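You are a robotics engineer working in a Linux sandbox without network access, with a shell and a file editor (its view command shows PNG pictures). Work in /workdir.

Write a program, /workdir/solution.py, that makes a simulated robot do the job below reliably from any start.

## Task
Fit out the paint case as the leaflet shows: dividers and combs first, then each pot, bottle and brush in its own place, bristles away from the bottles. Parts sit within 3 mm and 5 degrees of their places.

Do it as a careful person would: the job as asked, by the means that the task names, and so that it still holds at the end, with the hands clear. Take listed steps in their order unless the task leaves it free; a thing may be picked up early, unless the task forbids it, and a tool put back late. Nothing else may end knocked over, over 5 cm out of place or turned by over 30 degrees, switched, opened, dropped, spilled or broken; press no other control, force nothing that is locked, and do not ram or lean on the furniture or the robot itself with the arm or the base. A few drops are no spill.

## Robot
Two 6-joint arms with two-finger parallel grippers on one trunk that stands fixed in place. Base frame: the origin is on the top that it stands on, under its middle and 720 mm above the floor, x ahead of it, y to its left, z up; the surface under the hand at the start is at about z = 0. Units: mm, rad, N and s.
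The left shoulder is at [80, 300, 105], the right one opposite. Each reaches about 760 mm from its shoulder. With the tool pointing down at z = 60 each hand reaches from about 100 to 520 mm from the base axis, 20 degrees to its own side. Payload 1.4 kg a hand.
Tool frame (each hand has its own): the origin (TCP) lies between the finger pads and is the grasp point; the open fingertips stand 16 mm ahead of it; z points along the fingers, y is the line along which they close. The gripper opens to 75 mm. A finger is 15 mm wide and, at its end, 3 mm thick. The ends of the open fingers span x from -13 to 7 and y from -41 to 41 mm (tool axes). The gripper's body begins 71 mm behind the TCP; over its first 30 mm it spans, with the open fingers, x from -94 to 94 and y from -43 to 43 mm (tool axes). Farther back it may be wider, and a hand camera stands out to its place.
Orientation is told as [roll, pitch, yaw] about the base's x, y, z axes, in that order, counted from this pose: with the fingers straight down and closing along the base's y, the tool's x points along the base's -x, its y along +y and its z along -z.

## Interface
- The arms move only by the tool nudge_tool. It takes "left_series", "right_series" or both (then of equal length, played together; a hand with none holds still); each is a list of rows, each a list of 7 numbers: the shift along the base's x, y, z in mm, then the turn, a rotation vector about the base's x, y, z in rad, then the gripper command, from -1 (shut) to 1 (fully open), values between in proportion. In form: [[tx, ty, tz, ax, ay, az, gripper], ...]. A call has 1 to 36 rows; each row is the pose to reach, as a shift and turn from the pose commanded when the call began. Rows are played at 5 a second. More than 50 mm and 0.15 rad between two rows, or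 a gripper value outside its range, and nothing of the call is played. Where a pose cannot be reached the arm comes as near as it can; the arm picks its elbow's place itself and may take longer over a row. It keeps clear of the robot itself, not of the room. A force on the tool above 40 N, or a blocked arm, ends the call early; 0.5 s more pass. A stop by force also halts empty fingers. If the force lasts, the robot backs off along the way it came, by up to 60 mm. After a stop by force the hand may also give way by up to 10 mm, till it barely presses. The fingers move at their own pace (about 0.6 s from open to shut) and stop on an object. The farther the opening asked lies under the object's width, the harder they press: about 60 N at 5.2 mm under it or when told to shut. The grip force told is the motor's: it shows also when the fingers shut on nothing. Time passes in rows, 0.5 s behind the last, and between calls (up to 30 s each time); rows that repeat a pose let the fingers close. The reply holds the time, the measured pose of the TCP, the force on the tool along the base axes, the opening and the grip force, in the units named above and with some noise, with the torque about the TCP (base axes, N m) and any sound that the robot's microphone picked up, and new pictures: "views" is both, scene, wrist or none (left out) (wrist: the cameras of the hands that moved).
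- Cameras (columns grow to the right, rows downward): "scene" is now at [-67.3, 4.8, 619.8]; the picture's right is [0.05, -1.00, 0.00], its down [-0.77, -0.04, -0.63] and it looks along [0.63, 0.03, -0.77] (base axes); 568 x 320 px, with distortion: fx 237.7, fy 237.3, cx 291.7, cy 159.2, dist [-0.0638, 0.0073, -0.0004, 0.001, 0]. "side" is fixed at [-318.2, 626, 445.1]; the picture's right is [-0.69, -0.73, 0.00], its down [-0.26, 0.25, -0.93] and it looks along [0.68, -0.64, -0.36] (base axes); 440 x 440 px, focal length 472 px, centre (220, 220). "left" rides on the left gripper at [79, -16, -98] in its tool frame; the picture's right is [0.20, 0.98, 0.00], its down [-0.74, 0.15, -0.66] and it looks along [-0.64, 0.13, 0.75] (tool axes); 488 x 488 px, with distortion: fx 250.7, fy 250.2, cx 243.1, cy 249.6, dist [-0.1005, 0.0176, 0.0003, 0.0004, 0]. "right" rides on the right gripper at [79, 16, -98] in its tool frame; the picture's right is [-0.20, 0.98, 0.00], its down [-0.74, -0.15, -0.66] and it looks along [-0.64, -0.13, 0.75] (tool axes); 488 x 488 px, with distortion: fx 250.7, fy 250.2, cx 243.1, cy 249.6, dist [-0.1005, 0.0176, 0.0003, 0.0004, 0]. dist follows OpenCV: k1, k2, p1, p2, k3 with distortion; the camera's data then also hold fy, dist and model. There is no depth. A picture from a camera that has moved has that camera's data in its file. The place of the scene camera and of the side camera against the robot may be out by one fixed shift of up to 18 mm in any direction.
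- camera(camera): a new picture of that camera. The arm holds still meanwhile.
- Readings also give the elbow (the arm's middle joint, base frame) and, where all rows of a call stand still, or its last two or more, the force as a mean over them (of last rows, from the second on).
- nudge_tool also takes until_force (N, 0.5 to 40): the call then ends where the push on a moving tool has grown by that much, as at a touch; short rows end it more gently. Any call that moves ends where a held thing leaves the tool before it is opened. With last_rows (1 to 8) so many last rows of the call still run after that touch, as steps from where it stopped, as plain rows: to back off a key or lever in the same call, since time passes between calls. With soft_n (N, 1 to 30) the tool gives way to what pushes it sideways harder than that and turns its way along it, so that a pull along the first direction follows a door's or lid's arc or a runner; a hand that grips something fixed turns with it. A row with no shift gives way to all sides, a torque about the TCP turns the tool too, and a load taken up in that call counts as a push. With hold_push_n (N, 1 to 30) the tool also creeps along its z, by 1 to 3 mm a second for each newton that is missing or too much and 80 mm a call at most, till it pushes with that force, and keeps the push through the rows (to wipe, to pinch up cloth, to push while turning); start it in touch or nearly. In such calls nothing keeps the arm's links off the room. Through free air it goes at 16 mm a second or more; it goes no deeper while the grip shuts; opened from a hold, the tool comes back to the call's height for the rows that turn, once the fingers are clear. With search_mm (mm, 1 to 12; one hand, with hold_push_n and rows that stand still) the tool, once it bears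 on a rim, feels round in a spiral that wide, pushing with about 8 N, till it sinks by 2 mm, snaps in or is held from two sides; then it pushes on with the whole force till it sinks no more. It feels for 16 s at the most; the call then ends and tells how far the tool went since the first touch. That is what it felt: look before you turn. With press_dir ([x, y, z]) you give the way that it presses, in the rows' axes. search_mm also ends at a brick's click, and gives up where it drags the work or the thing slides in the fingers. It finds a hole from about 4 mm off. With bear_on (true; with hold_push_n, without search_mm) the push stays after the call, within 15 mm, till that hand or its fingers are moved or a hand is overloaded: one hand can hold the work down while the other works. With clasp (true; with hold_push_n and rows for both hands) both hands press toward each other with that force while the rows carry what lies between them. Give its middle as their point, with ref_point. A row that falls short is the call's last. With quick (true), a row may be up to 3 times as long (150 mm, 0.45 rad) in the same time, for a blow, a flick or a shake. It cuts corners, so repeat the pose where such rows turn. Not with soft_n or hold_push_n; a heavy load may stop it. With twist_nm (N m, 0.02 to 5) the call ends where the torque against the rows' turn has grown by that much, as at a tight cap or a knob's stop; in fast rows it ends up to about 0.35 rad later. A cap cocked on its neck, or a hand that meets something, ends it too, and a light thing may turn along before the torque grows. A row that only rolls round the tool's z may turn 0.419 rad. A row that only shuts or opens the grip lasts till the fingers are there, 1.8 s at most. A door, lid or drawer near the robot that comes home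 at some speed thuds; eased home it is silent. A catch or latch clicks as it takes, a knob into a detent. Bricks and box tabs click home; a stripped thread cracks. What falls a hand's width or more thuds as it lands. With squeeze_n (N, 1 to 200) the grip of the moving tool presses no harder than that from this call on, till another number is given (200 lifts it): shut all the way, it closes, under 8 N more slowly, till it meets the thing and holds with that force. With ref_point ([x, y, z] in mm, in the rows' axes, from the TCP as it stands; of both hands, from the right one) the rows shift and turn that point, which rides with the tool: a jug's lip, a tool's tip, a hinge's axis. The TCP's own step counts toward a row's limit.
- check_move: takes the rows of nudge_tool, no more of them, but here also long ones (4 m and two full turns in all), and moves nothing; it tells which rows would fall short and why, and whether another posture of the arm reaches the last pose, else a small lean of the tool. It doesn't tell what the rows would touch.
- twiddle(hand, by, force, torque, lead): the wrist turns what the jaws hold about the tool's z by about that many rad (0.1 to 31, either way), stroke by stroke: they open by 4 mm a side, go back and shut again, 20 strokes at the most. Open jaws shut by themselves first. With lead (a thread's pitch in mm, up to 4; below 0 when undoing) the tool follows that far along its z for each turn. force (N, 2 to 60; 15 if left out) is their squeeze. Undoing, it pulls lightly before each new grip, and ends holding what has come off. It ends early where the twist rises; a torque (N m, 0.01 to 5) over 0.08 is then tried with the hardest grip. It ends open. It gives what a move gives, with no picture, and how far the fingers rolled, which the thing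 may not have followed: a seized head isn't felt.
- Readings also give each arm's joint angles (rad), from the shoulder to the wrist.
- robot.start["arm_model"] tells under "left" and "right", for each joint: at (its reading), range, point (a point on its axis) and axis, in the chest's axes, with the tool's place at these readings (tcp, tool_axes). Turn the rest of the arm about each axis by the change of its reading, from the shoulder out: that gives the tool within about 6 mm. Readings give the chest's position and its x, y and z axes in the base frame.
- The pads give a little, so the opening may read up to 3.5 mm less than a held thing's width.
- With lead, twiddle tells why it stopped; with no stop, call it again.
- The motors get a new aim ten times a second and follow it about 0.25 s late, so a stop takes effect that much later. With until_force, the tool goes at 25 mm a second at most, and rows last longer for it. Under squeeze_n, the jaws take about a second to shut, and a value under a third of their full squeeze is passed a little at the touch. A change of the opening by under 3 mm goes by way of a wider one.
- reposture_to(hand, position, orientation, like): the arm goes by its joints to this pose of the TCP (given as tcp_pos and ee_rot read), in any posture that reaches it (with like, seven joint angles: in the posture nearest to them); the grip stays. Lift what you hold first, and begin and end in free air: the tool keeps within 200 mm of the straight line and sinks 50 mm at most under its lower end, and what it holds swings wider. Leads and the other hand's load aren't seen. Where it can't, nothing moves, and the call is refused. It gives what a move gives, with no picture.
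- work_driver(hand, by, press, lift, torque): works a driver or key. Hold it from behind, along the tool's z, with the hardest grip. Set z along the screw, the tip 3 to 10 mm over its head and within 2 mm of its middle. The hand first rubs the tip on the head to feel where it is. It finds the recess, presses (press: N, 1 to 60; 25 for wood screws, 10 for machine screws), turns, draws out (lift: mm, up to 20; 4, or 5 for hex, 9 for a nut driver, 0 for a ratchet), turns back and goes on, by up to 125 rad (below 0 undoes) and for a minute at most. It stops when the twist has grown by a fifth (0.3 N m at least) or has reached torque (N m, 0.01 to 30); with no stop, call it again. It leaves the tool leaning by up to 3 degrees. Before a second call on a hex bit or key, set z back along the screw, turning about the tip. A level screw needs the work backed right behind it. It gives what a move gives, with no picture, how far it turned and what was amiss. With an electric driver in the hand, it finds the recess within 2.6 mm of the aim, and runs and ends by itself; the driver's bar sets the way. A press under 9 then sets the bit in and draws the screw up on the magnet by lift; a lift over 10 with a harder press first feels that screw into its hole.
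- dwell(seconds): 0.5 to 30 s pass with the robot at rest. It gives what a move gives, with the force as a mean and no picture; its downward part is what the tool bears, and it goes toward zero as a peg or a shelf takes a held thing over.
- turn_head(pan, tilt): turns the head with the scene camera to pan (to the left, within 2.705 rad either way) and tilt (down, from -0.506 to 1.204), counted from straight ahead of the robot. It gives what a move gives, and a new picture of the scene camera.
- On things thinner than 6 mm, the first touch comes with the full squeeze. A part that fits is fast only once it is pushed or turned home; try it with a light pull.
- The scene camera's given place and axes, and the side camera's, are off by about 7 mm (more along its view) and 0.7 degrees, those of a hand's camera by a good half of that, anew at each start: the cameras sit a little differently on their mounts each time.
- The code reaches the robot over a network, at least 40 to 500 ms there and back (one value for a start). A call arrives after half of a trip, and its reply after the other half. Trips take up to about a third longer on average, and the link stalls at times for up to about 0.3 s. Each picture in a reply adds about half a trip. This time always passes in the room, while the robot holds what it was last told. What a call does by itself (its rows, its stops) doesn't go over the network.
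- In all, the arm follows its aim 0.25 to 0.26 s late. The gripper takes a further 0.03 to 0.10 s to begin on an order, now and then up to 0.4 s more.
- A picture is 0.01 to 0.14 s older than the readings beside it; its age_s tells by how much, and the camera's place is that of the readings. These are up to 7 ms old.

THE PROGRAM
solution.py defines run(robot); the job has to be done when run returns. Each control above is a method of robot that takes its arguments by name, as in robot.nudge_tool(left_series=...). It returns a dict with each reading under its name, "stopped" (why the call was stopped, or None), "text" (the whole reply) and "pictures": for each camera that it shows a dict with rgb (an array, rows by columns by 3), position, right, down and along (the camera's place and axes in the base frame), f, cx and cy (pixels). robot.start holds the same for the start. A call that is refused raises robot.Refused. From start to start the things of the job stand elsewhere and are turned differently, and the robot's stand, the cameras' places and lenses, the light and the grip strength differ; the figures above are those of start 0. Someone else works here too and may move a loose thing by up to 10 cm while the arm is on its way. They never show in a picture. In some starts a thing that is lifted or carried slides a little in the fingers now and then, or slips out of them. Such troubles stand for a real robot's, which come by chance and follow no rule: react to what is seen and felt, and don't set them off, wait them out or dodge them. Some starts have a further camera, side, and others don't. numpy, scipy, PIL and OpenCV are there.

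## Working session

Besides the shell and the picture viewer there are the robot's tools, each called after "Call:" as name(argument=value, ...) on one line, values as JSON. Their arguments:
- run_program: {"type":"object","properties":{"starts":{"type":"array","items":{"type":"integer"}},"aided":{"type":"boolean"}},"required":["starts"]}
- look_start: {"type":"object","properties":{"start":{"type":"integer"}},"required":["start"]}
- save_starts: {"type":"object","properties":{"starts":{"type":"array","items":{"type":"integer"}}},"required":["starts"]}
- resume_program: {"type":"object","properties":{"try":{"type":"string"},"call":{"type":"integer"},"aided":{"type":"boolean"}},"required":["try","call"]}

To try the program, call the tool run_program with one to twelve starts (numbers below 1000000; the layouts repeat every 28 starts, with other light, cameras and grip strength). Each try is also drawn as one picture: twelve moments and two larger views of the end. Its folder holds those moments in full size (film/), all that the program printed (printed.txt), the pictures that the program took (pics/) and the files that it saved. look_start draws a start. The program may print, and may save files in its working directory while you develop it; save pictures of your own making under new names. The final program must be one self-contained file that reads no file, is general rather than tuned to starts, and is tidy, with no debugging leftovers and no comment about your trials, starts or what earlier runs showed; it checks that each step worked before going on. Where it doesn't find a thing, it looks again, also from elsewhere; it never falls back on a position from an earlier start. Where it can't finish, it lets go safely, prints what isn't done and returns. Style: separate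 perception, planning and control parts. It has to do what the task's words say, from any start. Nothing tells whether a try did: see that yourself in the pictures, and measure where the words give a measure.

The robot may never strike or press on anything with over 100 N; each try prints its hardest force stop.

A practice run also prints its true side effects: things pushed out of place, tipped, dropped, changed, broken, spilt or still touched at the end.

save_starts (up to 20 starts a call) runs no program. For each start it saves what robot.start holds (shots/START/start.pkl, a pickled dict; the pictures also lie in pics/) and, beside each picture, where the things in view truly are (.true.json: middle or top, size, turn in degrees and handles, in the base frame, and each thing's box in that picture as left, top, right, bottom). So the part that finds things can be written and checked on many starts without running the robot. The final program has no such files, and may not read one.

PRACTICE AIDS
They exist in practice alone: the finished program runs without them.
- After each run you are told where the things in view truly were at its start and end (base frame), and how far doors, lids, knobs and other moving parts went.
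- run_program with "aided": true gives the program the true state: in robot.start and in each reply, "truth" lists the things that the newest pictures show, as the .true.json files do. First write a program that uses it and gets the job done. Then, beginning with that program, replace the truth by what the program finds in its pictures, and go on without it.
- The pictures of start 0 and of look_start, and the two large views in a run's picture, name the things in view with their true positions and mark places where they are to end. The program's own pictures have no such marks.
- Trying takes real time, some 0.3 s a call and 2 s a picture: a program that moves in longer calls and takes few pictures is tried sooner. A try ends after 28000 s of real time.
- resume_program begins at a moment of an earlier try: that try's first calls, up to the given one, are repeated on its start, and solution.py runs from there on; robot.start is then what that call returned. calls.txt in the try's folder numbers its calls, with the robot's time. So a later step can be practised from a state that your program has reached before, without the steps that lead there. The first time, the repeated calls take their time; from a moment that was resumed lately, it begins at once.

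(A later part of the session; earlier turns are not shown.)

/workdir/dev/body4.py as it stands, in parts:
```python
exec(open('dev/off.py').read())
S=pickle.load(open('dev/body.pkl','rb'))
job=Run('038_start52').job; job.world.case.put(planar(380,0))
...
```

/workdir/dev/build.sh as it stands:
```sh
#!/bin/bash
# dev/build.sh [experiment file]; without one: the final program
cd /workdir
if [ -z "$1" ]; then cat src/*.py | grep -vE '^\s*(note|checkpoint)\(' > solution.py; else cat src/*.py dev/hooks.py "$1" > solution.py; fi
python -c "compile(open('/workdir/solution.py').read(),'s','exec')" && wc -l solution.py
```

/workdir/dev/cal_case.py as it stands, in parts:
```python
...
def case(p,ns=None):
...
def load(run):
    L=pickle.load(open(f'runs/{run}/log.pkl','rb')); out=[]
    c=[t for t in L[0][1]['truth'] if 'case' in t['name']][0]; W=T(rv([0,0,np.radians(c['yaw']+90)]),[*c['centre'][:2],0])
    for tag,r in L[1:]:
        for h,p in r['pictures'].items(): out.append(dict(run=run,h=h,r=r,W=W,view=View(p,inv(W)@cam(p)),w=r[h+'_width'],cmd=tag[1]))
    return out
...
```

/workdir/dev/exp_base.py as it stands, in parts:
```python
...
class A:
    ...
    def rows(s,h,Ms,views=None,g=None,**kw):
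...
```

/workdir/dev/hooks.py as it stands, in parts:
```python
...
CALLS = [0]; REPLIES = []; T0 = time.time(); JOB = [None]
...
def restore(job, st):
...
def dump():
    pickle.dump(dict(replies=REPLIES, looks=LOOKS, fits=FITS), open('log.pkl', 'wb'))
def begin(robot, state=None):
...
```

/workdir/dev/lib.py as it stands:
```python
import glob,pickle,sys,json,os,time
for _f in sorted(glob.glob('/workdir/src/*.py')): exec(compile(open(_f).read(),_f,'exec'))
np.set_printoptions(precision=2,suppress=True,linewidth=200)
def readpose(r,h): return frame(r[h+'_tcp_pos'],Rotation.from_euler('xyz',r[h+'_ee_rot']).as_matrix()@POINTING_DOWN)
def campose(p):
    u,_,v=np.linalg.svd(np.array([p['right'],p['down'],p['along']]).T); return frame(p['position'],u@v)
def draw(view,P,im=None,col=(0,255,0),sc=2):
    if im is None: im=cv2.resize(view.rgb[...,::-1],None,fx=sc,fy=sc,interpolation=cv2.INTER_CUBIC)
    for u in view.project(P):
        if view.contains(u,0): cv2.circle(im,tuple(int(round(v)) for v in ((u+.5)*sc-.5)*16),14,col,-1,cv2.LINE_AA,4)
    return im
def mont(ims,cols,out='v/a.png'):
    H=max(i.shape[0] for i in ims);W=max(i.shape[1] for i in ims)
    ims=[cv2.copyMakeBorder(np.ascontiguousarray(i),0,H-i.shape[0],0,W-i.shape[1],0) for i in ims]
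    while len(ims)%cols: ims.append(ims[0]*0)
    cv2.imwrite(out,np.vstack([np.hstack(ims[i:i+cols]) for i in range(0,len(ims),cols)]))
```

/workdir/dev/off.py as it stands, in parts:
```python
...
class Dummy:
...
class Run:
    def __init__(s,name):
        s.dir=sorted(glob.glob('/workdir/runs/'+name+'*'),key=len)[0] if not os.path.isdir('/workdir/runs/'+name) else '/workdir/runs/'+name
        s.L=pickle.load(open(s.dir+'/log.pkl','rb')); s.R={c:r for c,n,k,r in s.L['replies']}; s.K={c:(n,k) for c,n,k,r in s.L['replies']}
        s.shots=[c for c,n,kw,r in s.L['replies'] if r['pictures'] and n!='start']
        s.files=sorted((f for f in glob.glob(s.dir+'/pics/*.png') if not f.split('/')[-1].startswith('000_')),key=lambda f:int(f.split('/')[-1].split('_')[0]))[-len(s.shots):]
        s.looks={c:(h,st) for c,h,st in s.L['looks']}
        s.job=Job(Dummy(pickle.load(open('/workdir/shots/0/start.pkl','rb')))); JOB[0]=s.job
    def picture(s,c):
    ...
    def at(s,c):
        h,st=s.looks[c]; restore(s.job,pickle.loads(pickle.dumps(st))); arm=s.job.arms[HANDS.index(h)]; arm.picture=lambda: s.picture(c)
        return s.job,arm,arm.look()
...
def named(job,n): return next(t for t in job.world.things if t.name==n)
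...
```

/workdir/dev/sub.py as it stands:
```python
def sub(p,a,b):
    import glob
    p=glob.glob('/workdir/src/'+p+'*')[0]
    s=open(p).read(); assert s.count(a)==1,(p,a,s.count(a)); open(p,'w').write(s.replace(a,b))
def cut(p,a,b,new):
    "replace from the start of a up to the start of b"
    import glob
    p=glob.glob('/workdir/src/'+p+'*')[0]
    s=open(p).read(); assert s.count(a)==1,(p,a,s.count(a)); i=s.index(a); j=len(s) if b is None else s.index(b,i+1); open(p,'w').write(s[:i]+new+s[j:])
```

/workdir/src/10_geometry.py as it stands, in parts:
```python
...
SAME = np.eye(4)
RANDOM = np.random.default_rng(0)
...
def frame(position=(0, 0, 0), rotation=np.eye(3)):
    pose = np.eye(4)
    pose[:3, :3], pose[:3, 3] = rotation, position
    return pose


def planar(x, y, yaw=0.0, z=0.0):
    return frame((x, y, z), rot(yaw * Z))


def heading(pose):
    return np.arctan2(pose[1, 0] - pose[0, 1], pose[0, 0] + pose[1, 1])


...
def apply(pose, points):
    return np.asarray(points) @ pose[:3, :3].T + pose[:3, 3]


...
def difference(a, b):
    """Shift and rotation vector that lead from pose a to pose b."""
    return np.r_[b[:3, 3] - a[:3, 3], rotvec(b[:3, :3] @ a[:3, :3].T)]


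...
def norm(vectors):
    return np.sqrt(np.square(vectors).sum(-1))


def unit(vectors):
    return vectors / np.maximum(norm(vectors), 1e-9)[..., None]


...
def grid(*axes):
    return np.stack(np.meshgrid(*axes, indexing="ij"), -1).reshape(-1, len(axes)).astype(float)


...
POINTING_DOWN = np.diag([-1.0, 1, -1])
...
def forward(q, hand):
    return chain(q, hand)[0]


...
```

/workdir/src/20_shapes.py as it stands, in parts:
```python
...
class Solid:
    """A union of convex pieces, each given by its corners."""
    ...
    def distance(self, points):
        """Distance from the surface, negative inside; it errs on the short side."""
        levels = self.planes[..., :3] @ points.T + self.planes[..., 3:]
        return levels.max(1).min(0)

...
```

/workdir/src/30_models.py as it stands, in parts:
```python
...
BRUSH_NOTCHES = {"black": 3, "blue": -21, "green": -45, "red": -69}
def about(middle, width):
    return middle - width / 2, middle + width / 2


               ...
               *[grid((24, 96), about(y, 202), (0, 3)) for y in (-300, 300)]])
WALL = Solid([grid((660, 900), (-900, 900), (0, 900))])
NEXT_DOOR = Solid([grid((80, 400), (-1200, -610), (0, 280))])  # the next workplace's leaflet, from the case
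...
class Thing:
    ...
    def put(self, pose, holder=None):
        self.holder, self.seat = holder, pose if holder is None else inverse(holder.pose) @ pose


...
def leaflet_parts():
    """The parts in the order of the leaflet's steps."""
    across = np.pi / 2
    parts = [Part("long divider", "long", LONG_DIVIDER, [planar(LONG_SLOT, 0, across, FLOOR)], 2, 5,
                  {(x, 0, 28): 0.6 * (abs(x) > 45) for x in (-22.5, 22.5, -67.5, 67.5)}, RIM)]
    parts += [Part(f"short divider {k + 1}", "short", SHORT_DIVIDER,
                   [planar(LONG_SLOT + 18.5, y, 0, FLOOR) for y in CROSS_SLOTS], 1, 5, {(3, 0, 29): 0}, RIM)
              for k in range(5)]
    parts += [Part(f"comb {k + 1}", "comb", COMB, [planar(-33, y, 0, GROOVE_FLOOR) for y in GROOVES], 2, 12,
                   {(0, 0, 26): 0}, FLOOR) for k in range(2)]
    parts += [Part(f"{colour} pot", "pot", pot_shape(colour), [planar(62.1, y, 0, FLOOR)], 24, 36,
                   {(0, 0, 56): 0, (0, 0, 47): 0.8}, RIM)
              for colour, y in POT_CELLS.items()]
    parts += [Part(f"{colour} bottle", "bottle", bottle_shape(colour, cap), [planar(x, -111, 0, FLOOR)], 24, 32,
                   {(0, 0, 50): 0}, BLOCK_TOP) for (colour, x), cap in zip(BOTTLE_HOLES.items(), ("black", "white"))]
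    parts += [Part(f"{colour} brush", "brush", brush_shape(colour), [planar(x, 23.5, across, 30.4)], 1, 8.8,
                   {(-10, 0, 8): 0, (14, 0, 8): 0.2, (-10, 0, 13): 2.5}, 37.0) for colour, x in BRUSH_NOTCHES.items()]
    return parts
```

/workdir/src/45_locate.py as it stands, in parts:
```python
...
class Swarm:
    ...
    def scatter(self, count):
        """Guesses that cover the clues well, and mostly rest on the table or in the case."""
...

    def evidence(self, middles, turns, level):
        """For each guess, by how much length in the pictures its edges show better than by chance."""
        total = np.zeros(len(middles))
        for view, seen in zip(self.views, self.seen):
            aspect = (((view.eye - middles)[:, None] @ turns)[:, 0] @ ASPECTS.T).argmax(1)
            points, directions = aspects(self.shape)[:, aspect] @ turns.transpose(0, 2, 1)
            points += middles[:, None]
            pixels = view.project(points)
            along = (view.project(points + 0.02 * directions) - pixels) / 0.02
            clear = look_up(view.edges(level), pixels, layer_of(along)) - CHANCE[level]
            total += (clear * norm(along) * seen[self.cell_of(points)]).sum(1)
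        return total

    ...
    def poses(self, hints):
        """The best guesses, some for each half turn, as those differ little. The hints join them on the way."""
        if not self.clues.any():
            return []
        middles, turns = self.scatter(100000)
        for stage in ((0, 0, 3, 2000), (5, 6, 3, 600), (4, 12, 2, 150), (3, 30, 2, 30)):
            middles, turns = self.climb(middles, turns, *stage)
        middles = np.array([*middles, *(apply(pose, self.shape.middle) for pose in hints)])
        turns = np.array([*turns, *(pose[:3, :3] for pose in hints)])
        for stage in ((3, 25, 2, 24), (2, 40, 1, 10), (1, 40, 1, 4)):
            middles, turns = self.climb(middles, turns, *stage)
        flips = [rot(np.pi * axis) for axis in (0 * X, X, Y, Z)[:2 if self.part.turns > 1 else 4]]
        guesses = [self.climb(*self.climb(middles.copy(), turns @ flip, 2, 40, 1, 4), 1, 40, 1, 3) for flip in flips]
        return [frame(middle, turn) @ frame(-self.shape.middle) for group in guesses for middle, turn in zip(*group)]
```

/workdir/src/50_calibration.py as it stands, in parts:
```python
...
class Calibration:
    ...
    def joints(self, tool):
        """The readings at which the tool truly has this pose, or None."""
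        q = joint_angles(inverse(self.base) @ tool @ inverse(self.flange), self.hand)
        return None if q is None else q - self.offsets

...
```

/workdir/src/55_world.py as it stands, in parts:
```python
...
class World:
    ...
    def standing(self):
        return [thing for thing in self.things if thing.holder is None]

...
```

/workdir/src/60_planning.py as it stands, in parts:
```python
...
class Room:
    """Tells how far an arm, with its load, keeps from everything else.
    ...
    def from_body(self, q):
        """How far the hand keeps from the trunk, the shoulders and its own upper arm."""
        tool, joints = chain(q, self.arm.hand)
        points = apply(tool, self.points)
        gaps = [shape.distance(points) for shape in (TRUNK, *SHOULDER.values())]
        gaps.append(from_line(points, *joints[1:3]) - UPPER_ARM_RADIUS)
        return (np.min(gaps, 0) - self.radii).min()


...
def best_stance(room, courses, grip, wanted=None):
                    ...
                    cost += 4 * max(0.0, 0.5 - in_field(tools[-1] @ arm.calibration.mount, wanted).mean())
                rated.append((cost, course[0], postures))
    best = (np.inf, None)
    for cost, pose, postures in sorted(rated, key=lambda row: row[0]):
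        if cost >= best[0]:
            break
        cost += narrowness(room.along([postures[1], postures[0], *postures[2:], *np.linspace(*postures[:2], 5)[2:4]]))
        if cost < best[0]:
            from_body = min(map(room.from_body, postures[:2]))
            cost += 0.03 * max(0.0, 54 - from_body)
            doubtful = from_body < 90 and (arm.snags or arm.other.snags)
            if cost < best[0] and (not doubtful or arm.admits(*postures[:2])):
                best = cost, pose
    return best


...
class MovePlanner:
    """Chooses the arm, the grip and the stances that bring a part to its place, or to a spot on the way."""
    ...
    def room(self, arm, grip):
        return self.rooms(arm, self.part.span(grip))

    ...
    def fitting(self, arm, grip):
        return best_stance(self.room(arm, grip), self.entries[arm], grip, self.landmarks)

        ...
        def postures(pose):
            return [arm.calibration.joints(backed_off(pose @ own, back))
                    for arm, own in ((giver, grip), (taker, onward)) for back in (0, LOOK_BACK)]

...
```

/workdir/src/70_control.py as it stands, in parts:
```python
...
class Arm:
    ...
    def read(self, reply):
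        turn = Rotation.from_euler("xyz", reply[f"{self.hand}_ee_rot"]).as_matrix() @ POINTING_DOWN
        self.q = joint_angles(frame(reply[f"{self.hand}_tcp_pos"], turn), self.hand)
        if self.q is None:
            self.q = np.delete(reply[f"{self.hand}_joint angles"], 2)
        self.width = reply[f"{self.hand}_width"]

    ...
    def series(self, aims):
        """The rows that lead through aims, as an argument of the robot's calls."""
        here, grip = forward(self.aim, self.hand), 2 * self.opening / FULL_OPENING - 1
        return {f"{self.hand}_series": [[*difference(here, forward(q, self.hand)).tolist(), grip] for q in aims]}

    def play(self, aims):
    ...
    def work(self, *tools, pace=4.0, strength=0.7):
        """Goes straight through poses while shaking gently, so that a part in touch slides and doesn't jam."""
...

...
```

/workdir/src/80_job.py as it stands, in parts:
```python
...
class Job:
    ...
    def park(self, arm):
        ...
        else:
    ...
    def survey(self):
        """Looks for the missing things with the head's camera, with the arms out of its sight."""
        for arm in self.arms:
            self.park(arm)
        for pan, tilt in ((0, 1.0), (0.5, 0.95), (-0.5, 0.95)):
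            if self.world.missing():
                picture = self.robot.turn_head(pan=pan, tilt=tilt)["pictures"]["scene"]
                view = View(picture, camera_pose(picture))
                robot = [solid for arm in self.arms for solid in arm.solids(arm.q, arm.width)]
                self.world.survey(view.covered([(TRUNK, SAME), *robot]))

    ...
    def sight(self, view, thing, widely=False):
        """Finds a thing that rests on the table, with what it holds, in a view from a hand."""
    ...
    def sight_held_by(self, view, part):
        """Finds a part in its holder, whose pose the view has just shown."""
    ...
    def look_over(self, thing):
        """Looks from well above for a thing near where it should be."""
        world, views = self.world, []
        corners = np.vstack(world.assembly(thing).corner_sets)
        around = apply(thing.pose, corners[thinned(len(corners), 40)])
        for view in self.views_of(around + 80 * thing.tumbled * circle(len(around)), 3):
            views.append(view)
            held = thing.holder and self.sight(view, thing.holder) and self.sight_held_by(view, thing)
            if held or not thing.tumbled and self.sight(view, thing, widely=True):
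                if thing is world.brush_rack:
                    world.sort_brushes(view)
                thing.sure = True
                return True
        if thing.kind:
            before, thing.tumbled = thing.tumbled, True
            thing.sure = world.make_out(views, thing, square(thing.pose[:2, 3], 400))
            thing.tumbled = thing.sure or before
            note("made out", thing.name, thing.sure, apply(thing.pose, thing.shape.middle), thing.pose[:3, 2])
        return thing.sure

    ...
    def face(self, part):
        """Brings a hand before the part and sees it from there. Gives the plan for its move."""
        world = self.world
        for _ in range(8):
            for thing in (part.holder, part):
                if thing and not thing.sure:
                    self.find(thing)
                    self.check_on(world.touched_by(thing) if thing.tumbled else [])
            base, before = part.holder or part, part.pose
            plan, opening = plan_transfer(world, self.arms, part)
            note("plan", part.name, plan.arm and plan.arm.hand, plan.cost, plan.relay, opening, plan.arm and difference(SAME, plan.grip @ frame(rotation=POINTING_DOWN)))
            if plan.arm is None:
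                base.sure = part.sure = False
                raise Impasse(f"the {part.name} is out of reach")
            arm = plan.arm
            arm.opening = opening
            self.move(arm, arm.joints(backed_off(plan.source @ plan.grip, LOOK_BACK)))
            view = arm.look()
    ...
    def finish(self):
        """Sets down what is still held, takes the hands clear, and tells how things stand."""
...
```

```bash
cd /workdir; grep -n "checkpoint\|plan \|TROUBLE\|not admitted\|!!" runs/038_start52/log.txt | grep -v "check_move" | cut -c1-200 | head -90; ls runs/038_start52 | head -50
```

```text
30:48 checkpoint calibrated wall 255
103:100 checkpoint prepared wall 502
104:100 plan long divider left 1.12 False 19 [-67.5    0.    28.     0.24  -0.     3.13]
111:114 checkpoint lined up long divider wall 545
124:130 checkpoint done long divider wall 591
125:130 plan short divider 1 left 1.18 False 19 [ 3.  0. 29.  0.  0.  0.]
132:141 checkpoint lined up short divider 1 wall 619
141:150 checkpoint done short divider 1 wall 648
142:150 plan short divider 2 left 0.74 False 19 [ 3.  0. 29.  0.  0.  0.]
149:160 checkpoint lined up short divider 2 wall 673
158:169 checkpoint done short divider 2 wall 701
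159:169 plan short divider 3 left 0.77 False 19 [ 3.    0.   29.    0.   -0.15  0.  ]
166:179 checkpoint lined up short divider 3 wall 725
175:188 checkpoint done short divider 3 wall 753
176:188 plan short divider 4 left 0.77 False 19 [ 3.    0.   29.    0.   -0.15  0.  ]
183:198 checkpoint lined up short divider 4 wall 781
192:207 checkpoint done short divider 4 wall 810
193:207 plan short divider 5 left 0.85 False 19 [ 3.    0.   29.    0.   -0.15  0.  ]
203:217 checkpoint lined up short divider 5 wall 837
212:227 checkpoint done short divider 5 wall 868
213:227 plan comb 1 left 1.85 False 26 [ 0.  0. 26.  0.  0.  0.]
219:239 checkpoint lined up comb 1 wall 902
228:248 checkpoint done comb 1 wall 931
229:248 plan comb 2 left 2.52 False 26 [ 0.    0.   26.   -0.31  0.    3.13]
235:258 checkpoint lined up comb 2 wall 957
244:268 checkpoint done comb 2 wall 993
245:268 plan red pot left 1.77 False 50 [ 0.   0.  56.   0.  -0.3  0. ]
248:274 not admitted [ 1.56  0.64  0.98  1.34  1.33 -1.05]
249:467 plan red pot left 2.91 False 50 [ 0.    0.   56.    0.   -0.45  0.  ]
252:472 !! nudge_tool None ["left hand out of reach, approached as far as the arm can: row 7 (row 7: the arm would meet the robot's body; short by 3.0 mm and 0.0 rad)"]
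253:472 TROUBLE red pot the left arm was stopped: out of reach
254:874 plan red pot left 5.79 False 50 [ 0.    0.   56.    0.   -0.45  0.  ]
257:878 not admitted [ 1.57  0.38  1.4   0.88  1.48 -0.25]
258:1659 plan red pot None inf False None None
259:1659 TROUBLE red pot the red pot is out of reach
266:2076 plan red pot left 6.16 False 50 [ 0.   0.  56.   0.  -0.6  0. ]
269:2080 not admitted [ 1.55  0.24  1.69  0.62  1.43 -0.25]
270:2472 plan red pot left 11.15 False 50 [ 0.    0.   56.    0.   -0.45  0.  ]
273:2476 not admitted [ 1.57  0.37  1.43  0.87  1.47 -0.25]
274:3257 plan red pot None inf False None None
275:3257 TROUBLE red pot the red pot is out of reach
276:3261 checkpoint done red pot wall 4259
277:3261 plan orange pot left 1.12 False 50 [ 0.   0.  56.   0.  -0.3  0. ]
287:3271 checkpoint lined up orange pot wall 4288
296:3282 checkpoint done orange pot wall 4316
297:3282 plan yellow pot left 2.43 False 50 [ 0.    0.   56.    0.   -0.75  0.  ]
304:3294 checkpoint lined up yellow pot wall 4349
321:3316 checkpoint done yellow pot wall 4425
322:3316 plan green pot left 0.68 False 50 [ 0.   0.  56.   0.  -0.6  0. ]
329:3327 checkpoint lined up green pot wall 4454
338:3337 checkpoint done green pot wall 4485
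339:3337 plan blue pot right 0.51 False 50 [ 0.   0.  56.   0.  -0.6  0. ]
346:3352 checkpoint lined up blue pot wall 4523
363:3374 checkpoint done blue pot wall 4587
364:3374 plan purple pot right 0.31 False 50 [ 0.    0.   56.    0.   -0.45  0.  ]
371:3389 checkpoint lined up purple pot wall 4633
388:3410 checkpoint done purple pot wall 4705
389:3410 plan brown bottle right 1.67 False 46 [ 0.   0.  50.   0.  -0.6  0. ]
395:3429 checkpoint lined up brown bottle wall 4765
403:3439 checkpoint done brown bottle wall 4803
404:3439 plan oil bottle right 0.34 False 46 [ 0.    0.   50.    0.   -0.45  0.  ]
410:3449 checkpoint lined up oil bottle wall 4832
418:3457 checkpoint done oil bottle wall 4862
419:3457 plan black brush left 1.10 False 18.80 [-10.     0.     8.     0.     0.     3.14]
429:3473 checkpoint lined up black brush wall 4912
438:3482 checkpoint done black brush wall 4944
439:3482 plan blue brush left 0.56 False 18.80 [-10.     0.     8.     0.     0.     3.14]
449:3492 checkpoint lined up blue brush wall 4970
458:3500 checkpoint done blue brush wall 4997
459:3500 plan green brush left 1.76 False 18.80 [-10.    0.    8.    0.    0.2   0. ]
466:3512 checkpoint lined up green brush wall 5032
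475:3521 checkpoint done green brush wall 5064
476:3521 plan red brush left 1.84 False 18.80 [-10.     0.     8.     0.     0.     3.14]
483:3533 checkpoint lined up red brush wall 5100
500:3550 checkpoint done red brush wall 5161
507:3553 plan red pot left 1.80 False 50 [ 0.   0.  56.   0.   0.4  0. ]
510:3559 not admitted [1.33 0.66 1.08 1.36 1.19 1.56]
511:3764 plan red pot left 2.93 False 50 [ 0.    0.   56.    0.   -0.45  0.  ]
514:3769 not admitted [ 1.57  0.35  1.45  0.88  1.49 -0.24]
515:4555 plan red pot None inf False None None
516:4555 TROUBLE red pot the red pot is out of reach
523:4957 plan red pot left 7.84 False 50 [ 0.    0.   56.    0.   -0.45  0.  ]
533:4967 checkpoint lined up red pot wall 6784
542:4979 checkpoint done red pot wall 6833
calls.txt
film.png
log.pkl
log.txt
printed.txt
solution.py
state_100.pkl
state_114.pkl
state_130.pkl
state_141.pkl
state_150.pkl
state_160.pkl
state_169.pkl
state_179.pkl
state_188.pkl
state_198.pkl
state_207.pkl
state_217.pkl
state_227.pkl
state_239.pkl
state_248.pkl
state_258.pkl
state_268.pkl
state_3261.pkl
state_3271.pkl
state_3282.pkl
state_3294.pkl
state_3316.pkl
state_3327.pkl
state_3337.pkl
state_3352.pkl
state_3374.pkl
state_3389.pkl
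state_3410.pkl
state_3429.pkl
state_3439.pkl
state_3449.pkl
state_3457.pkl
state_3473.pkl
state_3482.pkl
state_3492.pkl
state_3500.pkl
state_3512.pkl
state_3521.pkl
state_3533.pkl
state_3550.pkl
state_48.pkl
state_4967.pkl
state_4979.pkl
```

```bash
cd /workdir; export OMP_NUM_THREADS=1; cat > dev/body5.py <<'E'
exec(open('dev/off.py').read())
S=pickle.load(open('dev/body.pkl','rb'))
job=Job(Dummy(pickle.load(open('/workdir/shots/0/start.pkl','rb')))); job.world.case.put(planar(380,0))
rooms={a.hand:Room(job.world,a,50) for a in job.arms}
S=[s for s in S if rooms[s[0]].from_body(s[1])<110 or s[2]>0]
y=np.array([s[2]>0 for s in S]); print(len(S),y.sum())
for H in (35,45,55,62):
    B=Solid([grid((24,96),about(yy,202),(0,H)) for yy in (-300,300)])
    v=np.array([(B.distance(apply(forward(q,h),rooms[h].points))-rooms[h].radii).min() for h,q,m in S])
    print(H,[(t,int(y[(v>=t)&(v<t+4)].sum()),int(((v>=t)&(v<t+4)).sum())) for t in range(-16,44,4)], y[v>=44].sum())
E
python dev/body5.py; ls shots | head -3
```

```text
11254 400
35 [(-16, 0, 0), (-12, 0, 0), (-8, 0, 0), (-4, 0, 4), (0, 1, 6), (4, 2, 16), (8, 78, 152), (12, 176, 299), (16, 64, 246), (20, 27, 167), (24, 5, 219), (28, 9, 284), (32, 6, 407), (36, 5, 426), (40, 7, 399)] 20
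45 [(-16, 0, 0), (-12, 0, 0), (-8, 1, 3), (-4, 1, 8), (0, 13, 26), (4, 98, 144), (8, 188, 309), (12, 40, 209), (16, 9, 225), (20, 3, 254), (24, 7, 314), (28, 10, 405), (32, 7, 417), (36, 3, 441), (40, 3, 375)] 17
55 [(-16, 0, 1), (-12, 1, 2), (-8, 9, 15), (-4, 5, 20), (0, 60, 94), (4, 136, 226), (8, 117, 310), (12, 18, 275), (16, 10, 307), (20, 3, 298), (24, 9, 337), (28, 6, 453), (32, 7, 452), (36, 0, 436), (40, 3, 474)] 15
62 [(-16, 0, 4), (-12, 7, 9), (-8, 5, 14), (-4, 9, 32), (0, 86, 153), (4, 136, 264), (8, 91, 351), (12, 16, 311), (16, 8, 325), (20, 3, 353), (24, 11, 326), (28, 5, 515), (32, 4, 467), (36, 2, 514), (40, 1, 425)] 14
0
1
10
```

```bash
cd /workdir; export OMP_NUM_THREADS=1; cat > dev/t7.py <<'E'
exec(open('dev/off.py').read())
job=Job(Dummy(pickle.load(open('/workdir/shots/0/start.pkl','rb')))); JOB[0]=job; restore(job,'runs/038_start52/state_268.pkl')
part=named(job,'red pot'); print(part.pose[:3,3])
for t in job.world.standing(): print(t.name,t.pose[:3,3].round(),np.degrees(heading(t.pose)).round())
B=Solid([grid((24,96),about(yy,202),(0,45)) for yy in (-300,300)])
part.grips[(-9,0,54)]=1.0
P=MovePlanner(job.world,job.arms,part)
for cost,arm,grip in P.ways:
    c,pose=P.standing(arm,grip)
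    if c<np.inf:
        q=arm.calibration.joints(pose@grip); room=P.room(arm,grip)
        print(arm.hand,'%.2f'%cost,difference(SAME,grip@frame(rotation=POINTING_DOWN))[[0,2,4]],'take %.2f'%c,'fit %.2f'%P.fitting(arm,grip)[0],q,'room %.1f body %.1f plinth %.1f'%(room.at(q),room.from_body(q),(B.distance(apply(forward(q,arm.hand),room.points))-room.radii).min()))
E
python dev/t7.py
```

```text
[  51.78 -145.66    0.23]
case [316. 151.   1.] 6.0
leaflet [441. 150.   0.] 1.0
divider rack [355. 443.   2.] 9.0
stand [139. 149.   3.] 90.0
brush rack [224. 419.  -1.] 90.0
red pot [  52. -146.    0.] -0.0
orange pot [ 158. -161.   -1.] -0.0
yellow pot [ 173. -242.   -1.] -0.0
green pot [ 286. -182.   -2.] 0.0
blue pot [ 428. -213.   -3.] 0.0
purple pot [212. -57.  -0.] 0.0
brown bottle [98. 20.  1.] -0.0
oil bottle [ 344. -103.   -3.] -0.0
right 0.00 [ 0.   56.   -0.15] take 1.45 fit inf [ 1.57 -0.43  2.41  1.03  1.67  0.74] room 36.8 body 37.3 plinth 28.2
left 0.04 [ 0.  56.  -0.3] take 1.61 fit 0.11 [ 1.6   0.67  1.18  1.11  1.34 -1.02] room 9.4 body 34.0 plinth 12.8
right 0.04 [ 0. 56.  0.] take 1.11 fit inf [ 1.4  -0.38  2.4   1.1   1.57  1.09] room 37.7 body 38.0 plinth 23.6
right 0.04 [ 0.  56.  -0.3] take 1.48 fit inf [ 1.6  -0.53  2.46  1.02  1.31 -1.04] room 36.3 body 36.6 plinth 25.8
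left 0.18 [ 0.   56.   -0.45] take 1.49 fit 0.16 [ 1.55  0.59  1.32  0.98  1.2  -1.04] room 12.5 body 33.5 plinth 12.6
right 0.18 [ 0.   56.   -0.45] take 1.23 fit inf [ 1.43 -0.51  2.46  1.1   1.11 -1.48] room 36.2 body 36.1 plinth 25.7
left 0.24 [ 0.  56.   0.2] take 1.43 fit 0.22 [1.44 0.66 1.26 1.17 1.39 1.69] room 28.5 body 37.4 plinth 14.0
right 0.24 [ 0.  56.   0.2] take 0.81 fit inf [ 1.24 -0.26  2.37  1.12  1.4   0.92] room 37.2 body 37.1 plinth 24.1
left 0.40 [ 0.  56.  -0.6] take 1.31 fit 0.17 [ 1.5   0.53  1.45  0.86  1.06 -1.06] room 16.0 body 37.1 plinth 12.3
right 0.40 [ 0.  56.  -0.6] take 1.25 fit inf [ 1.27 -0.61  2.54  1.04  0.97 -1.35] room 20.6 body 37.2 plinth 24.3
left 0.61 [ 0.  56.   0.4] take 1.11 fit 0.23 [1.38 0.66 1.34 1.1  1.19 1.62] room 21.0 body 36.7 plinth 14.6
right 0.61 [ 0.  56.   0.4] take 0.87 fit inf [ 0.97 -0.35  2.51  1.1   1.19  1.16] room 26.2 body 37.5 plinth 17.7
left 0.72 [ 0.   56.   -0.75] take 1.16 fit 0.18 [ 1.47  0.38  1.74  0.47  1.04 -0.75] room 22.8 body 39.5 plinth 13.5
right 0.72 [ 0.   56.   -0.75] take 3.04 fit inf [ 1.12 -0.8   2.65  0.96  0.86 -1.16] room 6.4 body 23.9 plinth 16.4
left 0.80 [ 0.   47.   -0.15] take 2.90 fit 2.49 [ 1.65  0.76  1.06  1.21  1.47 -0.98] room 10.4 body 29.8 plinth 8.9
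right 0.80 [ 0.   47.   -0.15] take 1.49 fit inf [ 1.57 -0.42  2.44  0.99  1.67  0.74] room 30.5 body 35.1 plinth 24.0
left 0.85 [ 0. 47.  0.] take 2.41 fit inf [ 1.7   0.65  1.26  1.2   1.59 -1.98] room 7.3 body 31.1 plinth 12.1
left 0.85 [ 0.  47.  -0.3] take 1.69 fit 2.40 [ 1.6   0.67  1.21  1.07  1.34 -1.02] room 9.7 body 29.4 plinth 10.2
right 0.85 [ 0. 47.  0.] take 1.25 fit inf [ 1.47 -0.3   2.38  1.03  1.57  0.65] room 28.8 body 33.6 plinth 26.2
right 0.85 [ 0.  47.  -0.3] take 1.53 fit inf [ 1.6  -0.52  2.5   0.98  1.31 -1.04] room 28.3 body 34.9 plinth 20.6
left 0.98 [ 0.   47.   -0.45] take 1.62 fit 1.93 [ 1.55  0.6   1.35  0.95  1.2  -1.04] room 12.8 body 29.3 plinth 10.5
right 0.98 [ 0.   47.   -0.45] take 1.29 fit inf [ 1.43 -0.5   2.5   1.06  1.11 -1.48] room 27.2 body 34.3 plinth 20.5
left 1.00 [-9.   54.   -0.15] take 3.26 fit 0.26 [1.61 0.74 1.08 1.16 1.6  0.02] room 4.8 body 14.7 plinth 27.7
right 1.00 [-9.   54.   -0.15] take 1.61 fit inf [ 1.61 -0.46  2.43  1.04  1.68  0.78] room 34.8 body 35.2 plinth 21.8
left 1.04 [ 0.  47.   0.2] take 1.58 fit 2.42 [1.44 0.67 1.29 1.14 1.39 1.69] room 28.2 body 28.4 plinth 12.9
left 1.04 [-9.  54.  -0.3] take 1.52 fit 0.38 [ 1.58  0.65  1.22  1.09  1.34 -1.03] room 11.8 body 33.9 plinth 14.7
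right 1.04 [ 0.  47.   0.2] take 0.93 fit inf [ 1.24 -0.25  2.4   1.08  1.4   0.92] room 28.2 body 30.2 plinth 23.2
right 1.04 [-9. 54.  0.] take 1.27 fit inf [ 1.45 -0.4   2.42  1.1   1.57  1.14] room 35.7 body 36.1 plinth 21.5
right 1.04 [-9.  54.  -0.3] take 1.45 fit inf [ 1.55 -0.55  2.48  1.03  1.3  -1.09] room 34.3 body 34.5 plinth 21.4
left 1.12 [ 0.  56.  -0.9] take 1.04 fit 0.29 [ 1.43  0.33  1.88  0.26  0.91 -0.71] room 32.5 body 41.5 plinth 13.0
left 1.18 [-9.   54.   -0.45] take 1.39 fit 0.48 [ 1.53  0.58  1.35  0.97  1.2  -1.06] room 14.9 body 35.8 plinth 15.0
right 1.18 [-9.   54.   -0.45] take 1.18 fit inf [ 1.37 -0.5   2.47  1.12  1.11 -1.55] room 34.2 body 34.0 plinth 23.5
left 1.21 [ 0.  47.  -0.6] take 1.48 fit 2.55 [ 1.55  0.4   1.71  0.49  1.29 -0.49] room 17.5 body 31.1 plinth 17.8
right 1.21 [ 0.  47.  -0.6] take 1.14 fit inf [ 1.27 -0.61  2.57  1.    0.97 -1.35] room 12.0 body 35.4 plinth 18.5
left 1.24 [-9.  54.   0.2] take 1.49 fit 0.37 [1.46 0.67 1.26 1.16 1.39 1.71] room 24.1 body 35.4 plinth 11.7
right 1.24 [-9.  54.   0.2] take 0.85 fit inf [ 1.24 -0.37  2.45  1.1   1.38  1.19] room 35.2 body 35.5 plinth 23.0
left 1.40 [-9.  54.  -0.6] take 1.25 fit 0.45 [ 1.53  0.37  1.73  0.51  1.28 -0.5 ] room 12.4 body 38.1 plinth 25.6
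right 1.40 [-9.  54.  -0.6] take 1.42 fit inf [ 1.2  -0.6   2.54  1.07  0.97 -1.43] room 16.1 body 34.1 plinth 20.5
left 1.41 [ 0.  47.   0.4] take 1.38 fit 2.72 [1.38 0.67 1.36 1.07 1.19 1.62] room 12.0 body 27.7 plinth 14.1
right 1.41 [ 0.  47.   0.4] take 1.00 fit inf [ 0.97 -0.34  2.54  1.06  1.19  1.16] room 17.8 body 30.0 plinth 12.3
left 1.52 [ 0.   47.   -0.75] take 1.41 fit 2.92 [ 1.47  0.39  1.76  0.44  1.04 -0.75] room 23.1 body 31.3 plinth 13.5
right 1.52 [ 0.   47.   -0.75] take 2.77 fit inf [ 1.12 -0.79  2.69  0.92  0.86 -1.16] room 5.3 body 25.0 plinth 16.4
left 1.60 [-9.  54.   0.4] take 1.21 fit 0.36 [1.4  0.66 1.34 1.08 1.19 1.65] room 18.9 body 34.8 plinth 12.3
right 1.60 [-9.  54.   0.4] take 0.89 fit inf [ 1.02 -0.37  2.53  1.08  1.18  1.22] room 24.5 body 35.6 plinth 15.9
left 1.72 [-9.   54.   -0.75] take 1.17 fit 0.37 [ 1.46  0.36  1.77  0.47  1.03 -0.77] room 30.7 body 38.2 plinth 19.9
left 1.93 [ 0.  47.  -0.9] take 1.31 fit inf [ 1.43  0.35  1.9   0.23  0.91 -0.71] room 25.6 body 32.5 plinth 13.1
left 2.12 [-9.  54.  -0.9] take 1.06 fit 0.28 [ 1.41  0.32  1.91  0.26  0.9  -0.73] room 29.3 body 39.4 plinth 19.4
```

```bash
cd /workdir; grep -n "checkpoint" runs/038_start55/log.txt | tail -14; awk '$1>=790 && $1<=830' runs/038_start55/log.txt | cut -c1-170 | head -70; cat runs/038_start55/printed.txt
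```

```text
498:785 checkpoint lined up oil bottle wall 2271
506:795 checkpoint done oil bottle wall 2304
540:870 checkpoint done black brush wall 2464
551:881 checkpoint lined up blue brush wall 2497
579:916 checkpoint lined up blue brush wall 2609
590:938 checkpoint lined up blue brush wall 2700
608:956 checkpoint done blue brush wall 2777
616:972 checkpoint lined up green brush wall 2824
625:980 checkpoint done green brush wall 2852
636:1005 checkpoint lined up red brush wall 2923
661:1040 checkpoint lined up red brush wall 3036
681:1060 checkpoint done red brush wall 3111
716:1130 checkpoint done black brush wall 3280
732:1153 checkpoint done black brush wall 3339
790   home -0.09 [ 1.31  0.67 -0.09  0.28 -0.31  0.15]
795   locate ['case'] e0.88 c0.55 s1.42 sh0.69 [ 0.41 -0.04 -0.66 -0.37  0.38 -0.02] 2.6s
795   locate ['oil bottle'] e0.95 c0.66 s1.62 sh0.70 [ 0.5   0.71 -0.48 -0.14  0.15 -0.  ] 0.3s
795   measured oil bottle [ 0.98  0.14 -0.49  0.01  0.2  -0.  ]
795 inspected oil bottle [ 0.98  0.14 -0.49  0.01  0.2  -0.  ]
795 checkpoint done oil bottle wall 2304
795 plan black brush left 0.63 False 18.80 [-10.     0.     8.     0.47  -0.     3.11]
803   locate ['brush rack'] e0.70 c0.72 s1.73 sh0.95 [-1.12 -0.21 -3.33  0.55 -0.   -0.04] 1.1s
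803   locate ['black brush'] e0.47 c0.05 s0.37 sh0.70 [-0.12 -0.71  0.18 -0.    0.01  0.19] 0.4s
803   locate ['black brush'] e0.62 c0.13 s0.66 sh0.68 [  2.8   -7.45 -15.35  -0.46   3.83   7.7 ] 0.4s
806   locate ['brush rack'] e0.69 c0.68 s1.62 sh1.00 [ 1.45  1.71 -6.3   0.72 -0.27  0.61] 1.3s
806   locate ['black brush'] e0.36 c0.02 s0.46 sh0.98 [ 2.34 -1.01 -0.08  0.04  0.04 -1.27] 0.4s
806   locate ['black brush'] e0.78 c0.06 s0.74 sh0.63 [ 6.39 -5.34 -9.05 -0.37 -3.4   7.04] 0.4s
806   locate ['black brush'] e0.66 c0.16 s0.87 sh0.90 [ 6.28 -5.12 -2.23 -0.    1.71  7.33] 0.4s
806   locate ['black brush'] e0.72 c0.69 s1.49 sh0.88 [ 5.54  1.82  1.17  0.   -0.09  1.3 ] 0.2s
806   locate ['black brush'] e0.69 c0.74 s1.44 sh0.85 [-1.93 -2.11  1.86 -0.    0.11  0.95] 0.3s
806   locate ['black brush'] e0.51 c0.81 s1.21 sh0.85 [-13.02   1.2    0.43   0.25   0.5  -26.63] 0.3s
806   locate ['black brush'] e0.63 c0.57 s1.20 sh0.83 [  3.55  -0.25   0.36  -0.05  -0.24 -12.74] 0.3s
806 plan black brush right 4.69 False 18.80 [-10.    0.   13.    0.   -0.3   0. ]
813   locate ['black brush'] e0.35 c0.52 s0.89 sh0.86 [  8.88 -29.21   1.08   0.     0.01  -0.72] 0.4s
813   locate ['black brush'] e0.78 c0.63 s1.08 sh0.46 [-7.05 -0.06 -0.44  0.   -0.02  0.71] 0.2s
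813   locate ['black brush'] e0.64 c0.65 s0.95 sh0.41 [-3.98  0.37  0.59  0.   -0.    1.04] 0.3s
813   locate ['black brush'] e0.69 c0.64 s1.01 sh0.46 [-2.31 -0.53 -0.4  -0.    0.01  0.9 ] 0.3s
813   locate ['black brush'] e0.55 c0.55 s0.84 sh0.46 [-4.13  1.02  0.84 -0.    0.04  1.17] 0.2s
813 plan black brush None inf False None None
813 TROUBLE black brush the black brush is out of reach
827   locate ['black brush'] e0.37 c0.65 s1.06 sh1.00 [ 2.96 20.69 -1.47 -0.01  0.1   4.6 ] 0.6s
827   locate ['black brush'] e0.56 c0.75 s1.35 sh1.00 [ 3.33  0.35  1.68  0.   -0.01  0.11] 0.5s
827   locate ['black brush'] e0.60 c0.67 s1.24 sh0.90 [-11.57   1.36   1.98  -0.01  -0.07  -5.07] 0.3s
827   locate ['black brush'] e0.67 c0.60 s1.23 sh0.98 [ 6.21 -3.93  1.93 -0.   -0.09 -0.74] 0.3s
827   locate ['black brush'] e0.54 c0.63 s1.22 sh1.00 [12.27  0.23  1.18 -0.   -0.04 -0.24] 0.3s
Try 1: the right arm was stopped: stopped in row 10 (right hand): the held thing left the tool; the commanded pose is now the measured one.
The brown bottle slipped out of the fingers.
Try 1: the right arm was stopped: stopped in row 10 (right hand): the held thing left the tool; the commanded pose is now the measured one.
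The oil bottle slipped out of the fingers.
Try 1: the black brush is out of reach.
Try 2: the black brush is out of reach.
Try 1: the blue brush isn't in its place.
Try 2: the blue brush doesn't go in.
Try 3: there is no room to set the blue brush down.
Try 1: the red brush isn't in its place.
Try 1: the black brush wasn't gripped.
Try 2: the black brush is out of reach.
Try 3: the black brush is out of reach.
Try 1: the black brush is out of reach.
Try 2: the black brush is out of reach.
Not done: black brush.
calls 1160 wall 3352
```

```bash
cd /workdir; export OMP_NUM_THREADS=1; cat > /tmp/ed.py <<'E'
exec(open('dev/sub.py').read())
sub('30','''WALL = Solid(''','''PLINTHS = Solid([grid((24, 96), about(y, 202), (0, 45)) for y in (-300, 300)])  # the robot keeps its hands out
WALL = Solid(''')
sub('30','''                   {(-10, 0, 8): 0, (14, 0, 8): 0.2, (-10, 0, 13): 2.5}, 37.0) for colour, x in BRUSH_NOTCHES.items()]''',
'''                   along_handle, 37.0) for colour, x in BRUSH_NOTCHES.items()]''')
sub('30','''    across = np.pi / 2
''','''    across = np.pi / 2
    along_handle = {(x, 0, z): cost + 2.5 * (z > 8) for x, cost in ((-10, 0), (14, 0.2), (-32, 0.8)) for z in (8, 13)}
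''')
sub('60','''        """How far the hand keeps from the trunk, the shoulders and its own upper arm."""''',
'''        """How far the hand keeps from the trunk, the shoulders and its own upper arm; and how far from the plinths."""''')
sub('60','''        return (np.min(gaps, 0) - self.radii).min()
''','''        return (np.min(gaps, 0) - self.radii).min(), (PLINTHS.distance(points) - self.radii).min()
''')
sub('60','''            from_body = min(map(room.from_body, postures[:2]))
            cost += 0.03 * max(0.0, 54 - from_body)
''','''            from_body, from_plinths = np.min([room.from_body(q) for q in postures[:2]], 0)
            cost += 0.03 * max(0.0, 54 - from_body) + 0.04 * np.clip(22 - from_plinths, 0, 12) ** 2
''')
sub('70','''        return {f"{self.hand}_series": [[*difference(here, forward(q, self.hand)).tolist(), grip] for q in aims]}
''','''        rows = np.array([[*difference(here, forward(q, self.hand)), grip] for q in aims])
        for before, turn in zip(rows[:, 3:6], rows[1:, 3:6]):
            if norm(turn - before) > np.pi:  # past half a turn, it counts on
                turn -= 2 * np.pi * unit(turn)
        return {f"{self.hand}_series": rows.tolist()}
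''')
sub('80','''            base, before = part.holder or part, part.pose
''','''            for arm in self.arms:
                if arm.snags or arm.other.snags:  # the robot will be asked about stances: no arm may be in their way
                    self.park(arm)
            base, before = part.holder or part, part.pose
''')
sub('80','''            held = thing.holder and self.sight(view, thing.holder) and self.sight_held_by(view, thing)
            if held or not thing.tumbled and self.sight(view, thing, widely=True):
''','''            held = thing.holder and self.sight(view, thing.holder) and self.sight_held_by(view, thing)
            if held or not (thing.holder or thing.tumbled) and self.sight(view, thing, widely=True):
''')
sub('45','''    def evidence(self, middles, turns, level):''','''    def nearby(self, count):
        """Guesses for a part that has only been pushed aside from where it was thought to be."""
        pose = self.part.pose
        middles = apply(pose, self.shape.middle) + RANDOM.normal((0, 0, -3), (45, 45, 7), (count, 3))
        turns = Rotation.from_rotvec(RANDOM.normal(0, (0.04, 0.04, 0.2), (count, 3))).as_matrix() @ pose[:3, :3]
        return middles, turns

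    def evidence(self, middles, turns, level):''')
sub('45','''        middles, turns = self.scatter(100000)
''','''        middles, turns = self.scatter(100000)
        if self.part.known:
            middles, turns = map(np.concatenate, zip((middles, turns), self.nearby(4000)))
''')
E
python /tmp/ed.py; cat > dev/e8.py <<'E'
def run(robot):
    job = begin(robot, '038_start55/state_795.pkl')
    try:
        job.work()
    except Exception: traceback.print_exc()
    dump()
    job.finish()
    dump(); print('calls', CALLS[0], 'wall %.0f' % (time.time() - T0))
E
dev/build.sh dev/e8.py; sed -n 790,800p runs/038_start55/calls.txt | cut -c1-150; grep -c check_move runs/038_start55/calls.txt
```

```text
2790 solution.py
790 1561.2 s nudge_tool
791 1562.6 s nudge_tool
792 1564.8 s nudge_tool
793 1566.7 s nudge_tool
794 1568.0 s dwell
795 1568.3 s camera
796 1578.8 s nudge_tool
797 1580.7 s nudge_tool
798 1583.4 s nudge_tool
799 1586.1 s nudge_tool
800 1588.9 s nudge_tool
225
```

Call:
resume_program(try="038_start55", call=795)

```text
start 55: the program ran to its end; ended at 1960 s after 157 calls; force stops 0; side effects: pb brush black is still touched; picture: runs/039_start55/film.png
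truly, at the start (base frame, mm): wooden paint case middle [371.0, -100.0, 22.0], turned -90.0 degrees; long divider middle [191.0, -128.0, 20.0], turned -91.0 degrees; short divider middle [396.0, 263.0, 20.0], turned -74.0 degrees; short divider middle [406.0, 229.0, 20.0], turned -74.0 degrees; short divider middle [416.0, 194.0, 20.0], turned -74.0 degrees; short divider middle [426.0, 160.0, 20.0], turned -74.0 degrees; short divider middle [436.0, 125.0, 20.0], turned -74.0 degrees; brush comb middle [232.0, -54.0, 15.0], turned -1.0 degrees; brush comb middle [222.0, -319.0, 15.0], turned -179.0 degrees; red paint pot middle [226.0, -424.0, 28.0], turned 57.0 degrees; orange paint pot middle [315.0, -500.0, 28.0], turned 102.0 degrees; yellow paint pot middle [274.0, -289.0, 28.0], turned 149.0 degrees; green paint pot middle [126.0, -447.0, 28.0], turned -78.0 degrees; blue paint pot middle [317.0, -377.0, 28.0], turned 63.0 degrees; purple paint pot middle [462.0, -492.0, 28.0], turned -128.0 degrees; oil bottle middle [389.0, -447.0, 37.0], turned 19.0 degrees
truly, at the end (base frame, mm): wooden paint case middle [373.0, -100.0, 22.0], turned -89.0 degrees; long divider middle [401.0, -103.0, 31.0], turned 91.0 degrees; short divider middle [425.0, -8.0, 35.0], turned -93.0 degrees; short divider middle [425.0, -53.0, 39.0], turned -92.0 degrees; short divider middle [426.0, -95.0, 44.0], turned -97.0 degrees; short divider middle [427.0, -138.0, 48.0], turned -101.0 degrees; short divider middle [430.0, -184.0, 53.0], turned -98.0 degrees; brush comb middle [337.0, -133.0, 24.0], turned -89.0 degrees; brush comb middle [336.0, -41.0, 24.0], turned -90.0 degrees; red paint pot middle [433.0, 14.0, 40.0], turned 162.0 degrees; orange paint pot middle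 [434.0, -32.0, 40.0], turned -168.0 degrees; yellow paint pot middle [434.0, -74.0, 40.0], turned -107.0 degrees; green paint pot middle [435.0, -118.0, 40.0], turned 84.0 degrees; blue paint pot middle [436.0, -162.0, 40.0], turned 137.0 degrees; purple paint pot middle [437.0, -214.0, 40.0], turned -38.0 degrees; oil bottle middle [398.0, -427.0, 37.0], turned 34.0 degrees
Try 1: the black brush can't be lined up with its place.
Try 2: the black brush can't be lined up with its place.
Try 3: there is no room to set the black brush down.
Try 4: the black brush can't be lined up with its place.
Try 5: there is no room to set the black brush down.
Try 6: the black brush can't be lined up with its place.
Try 7: there is no room to set the black brush down.
Traceback (most recent call last):
  File "solution.py", line 2786, in run
    job.work()
    ~~~~~~~~^^
  File "solution.py", line 2686, in work
    self.fit(part)
    ~~~~~~~~^^^^^^
  File "solution.py", line 2674, in fit
    self.recover(regrip=True)
    ~~~~~~~~~~~~^^^^^^^^^^^^^
  File "solution.py", line 2645, in recover
    self.set_down(part, plan_setting_down(self.world, part))
    ~~~~~~~~~~~~~^^^^^^^^^^^^^^^^^^^^^^^^^^^^^^^^^^^^^^^^^^^
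  File "solution.py", line 2468, in set_down
    raise Trouble(f"there is no room to set the {part.name} down")
<run_path>.Trouble: there is no room to set the black brush down
At the end, there is no room to set the black brush down.
At the end, there is no room to set the black brush down.
Not done: black brush, blue brush, green brush, red brush.
calls 952 wall 1318
```

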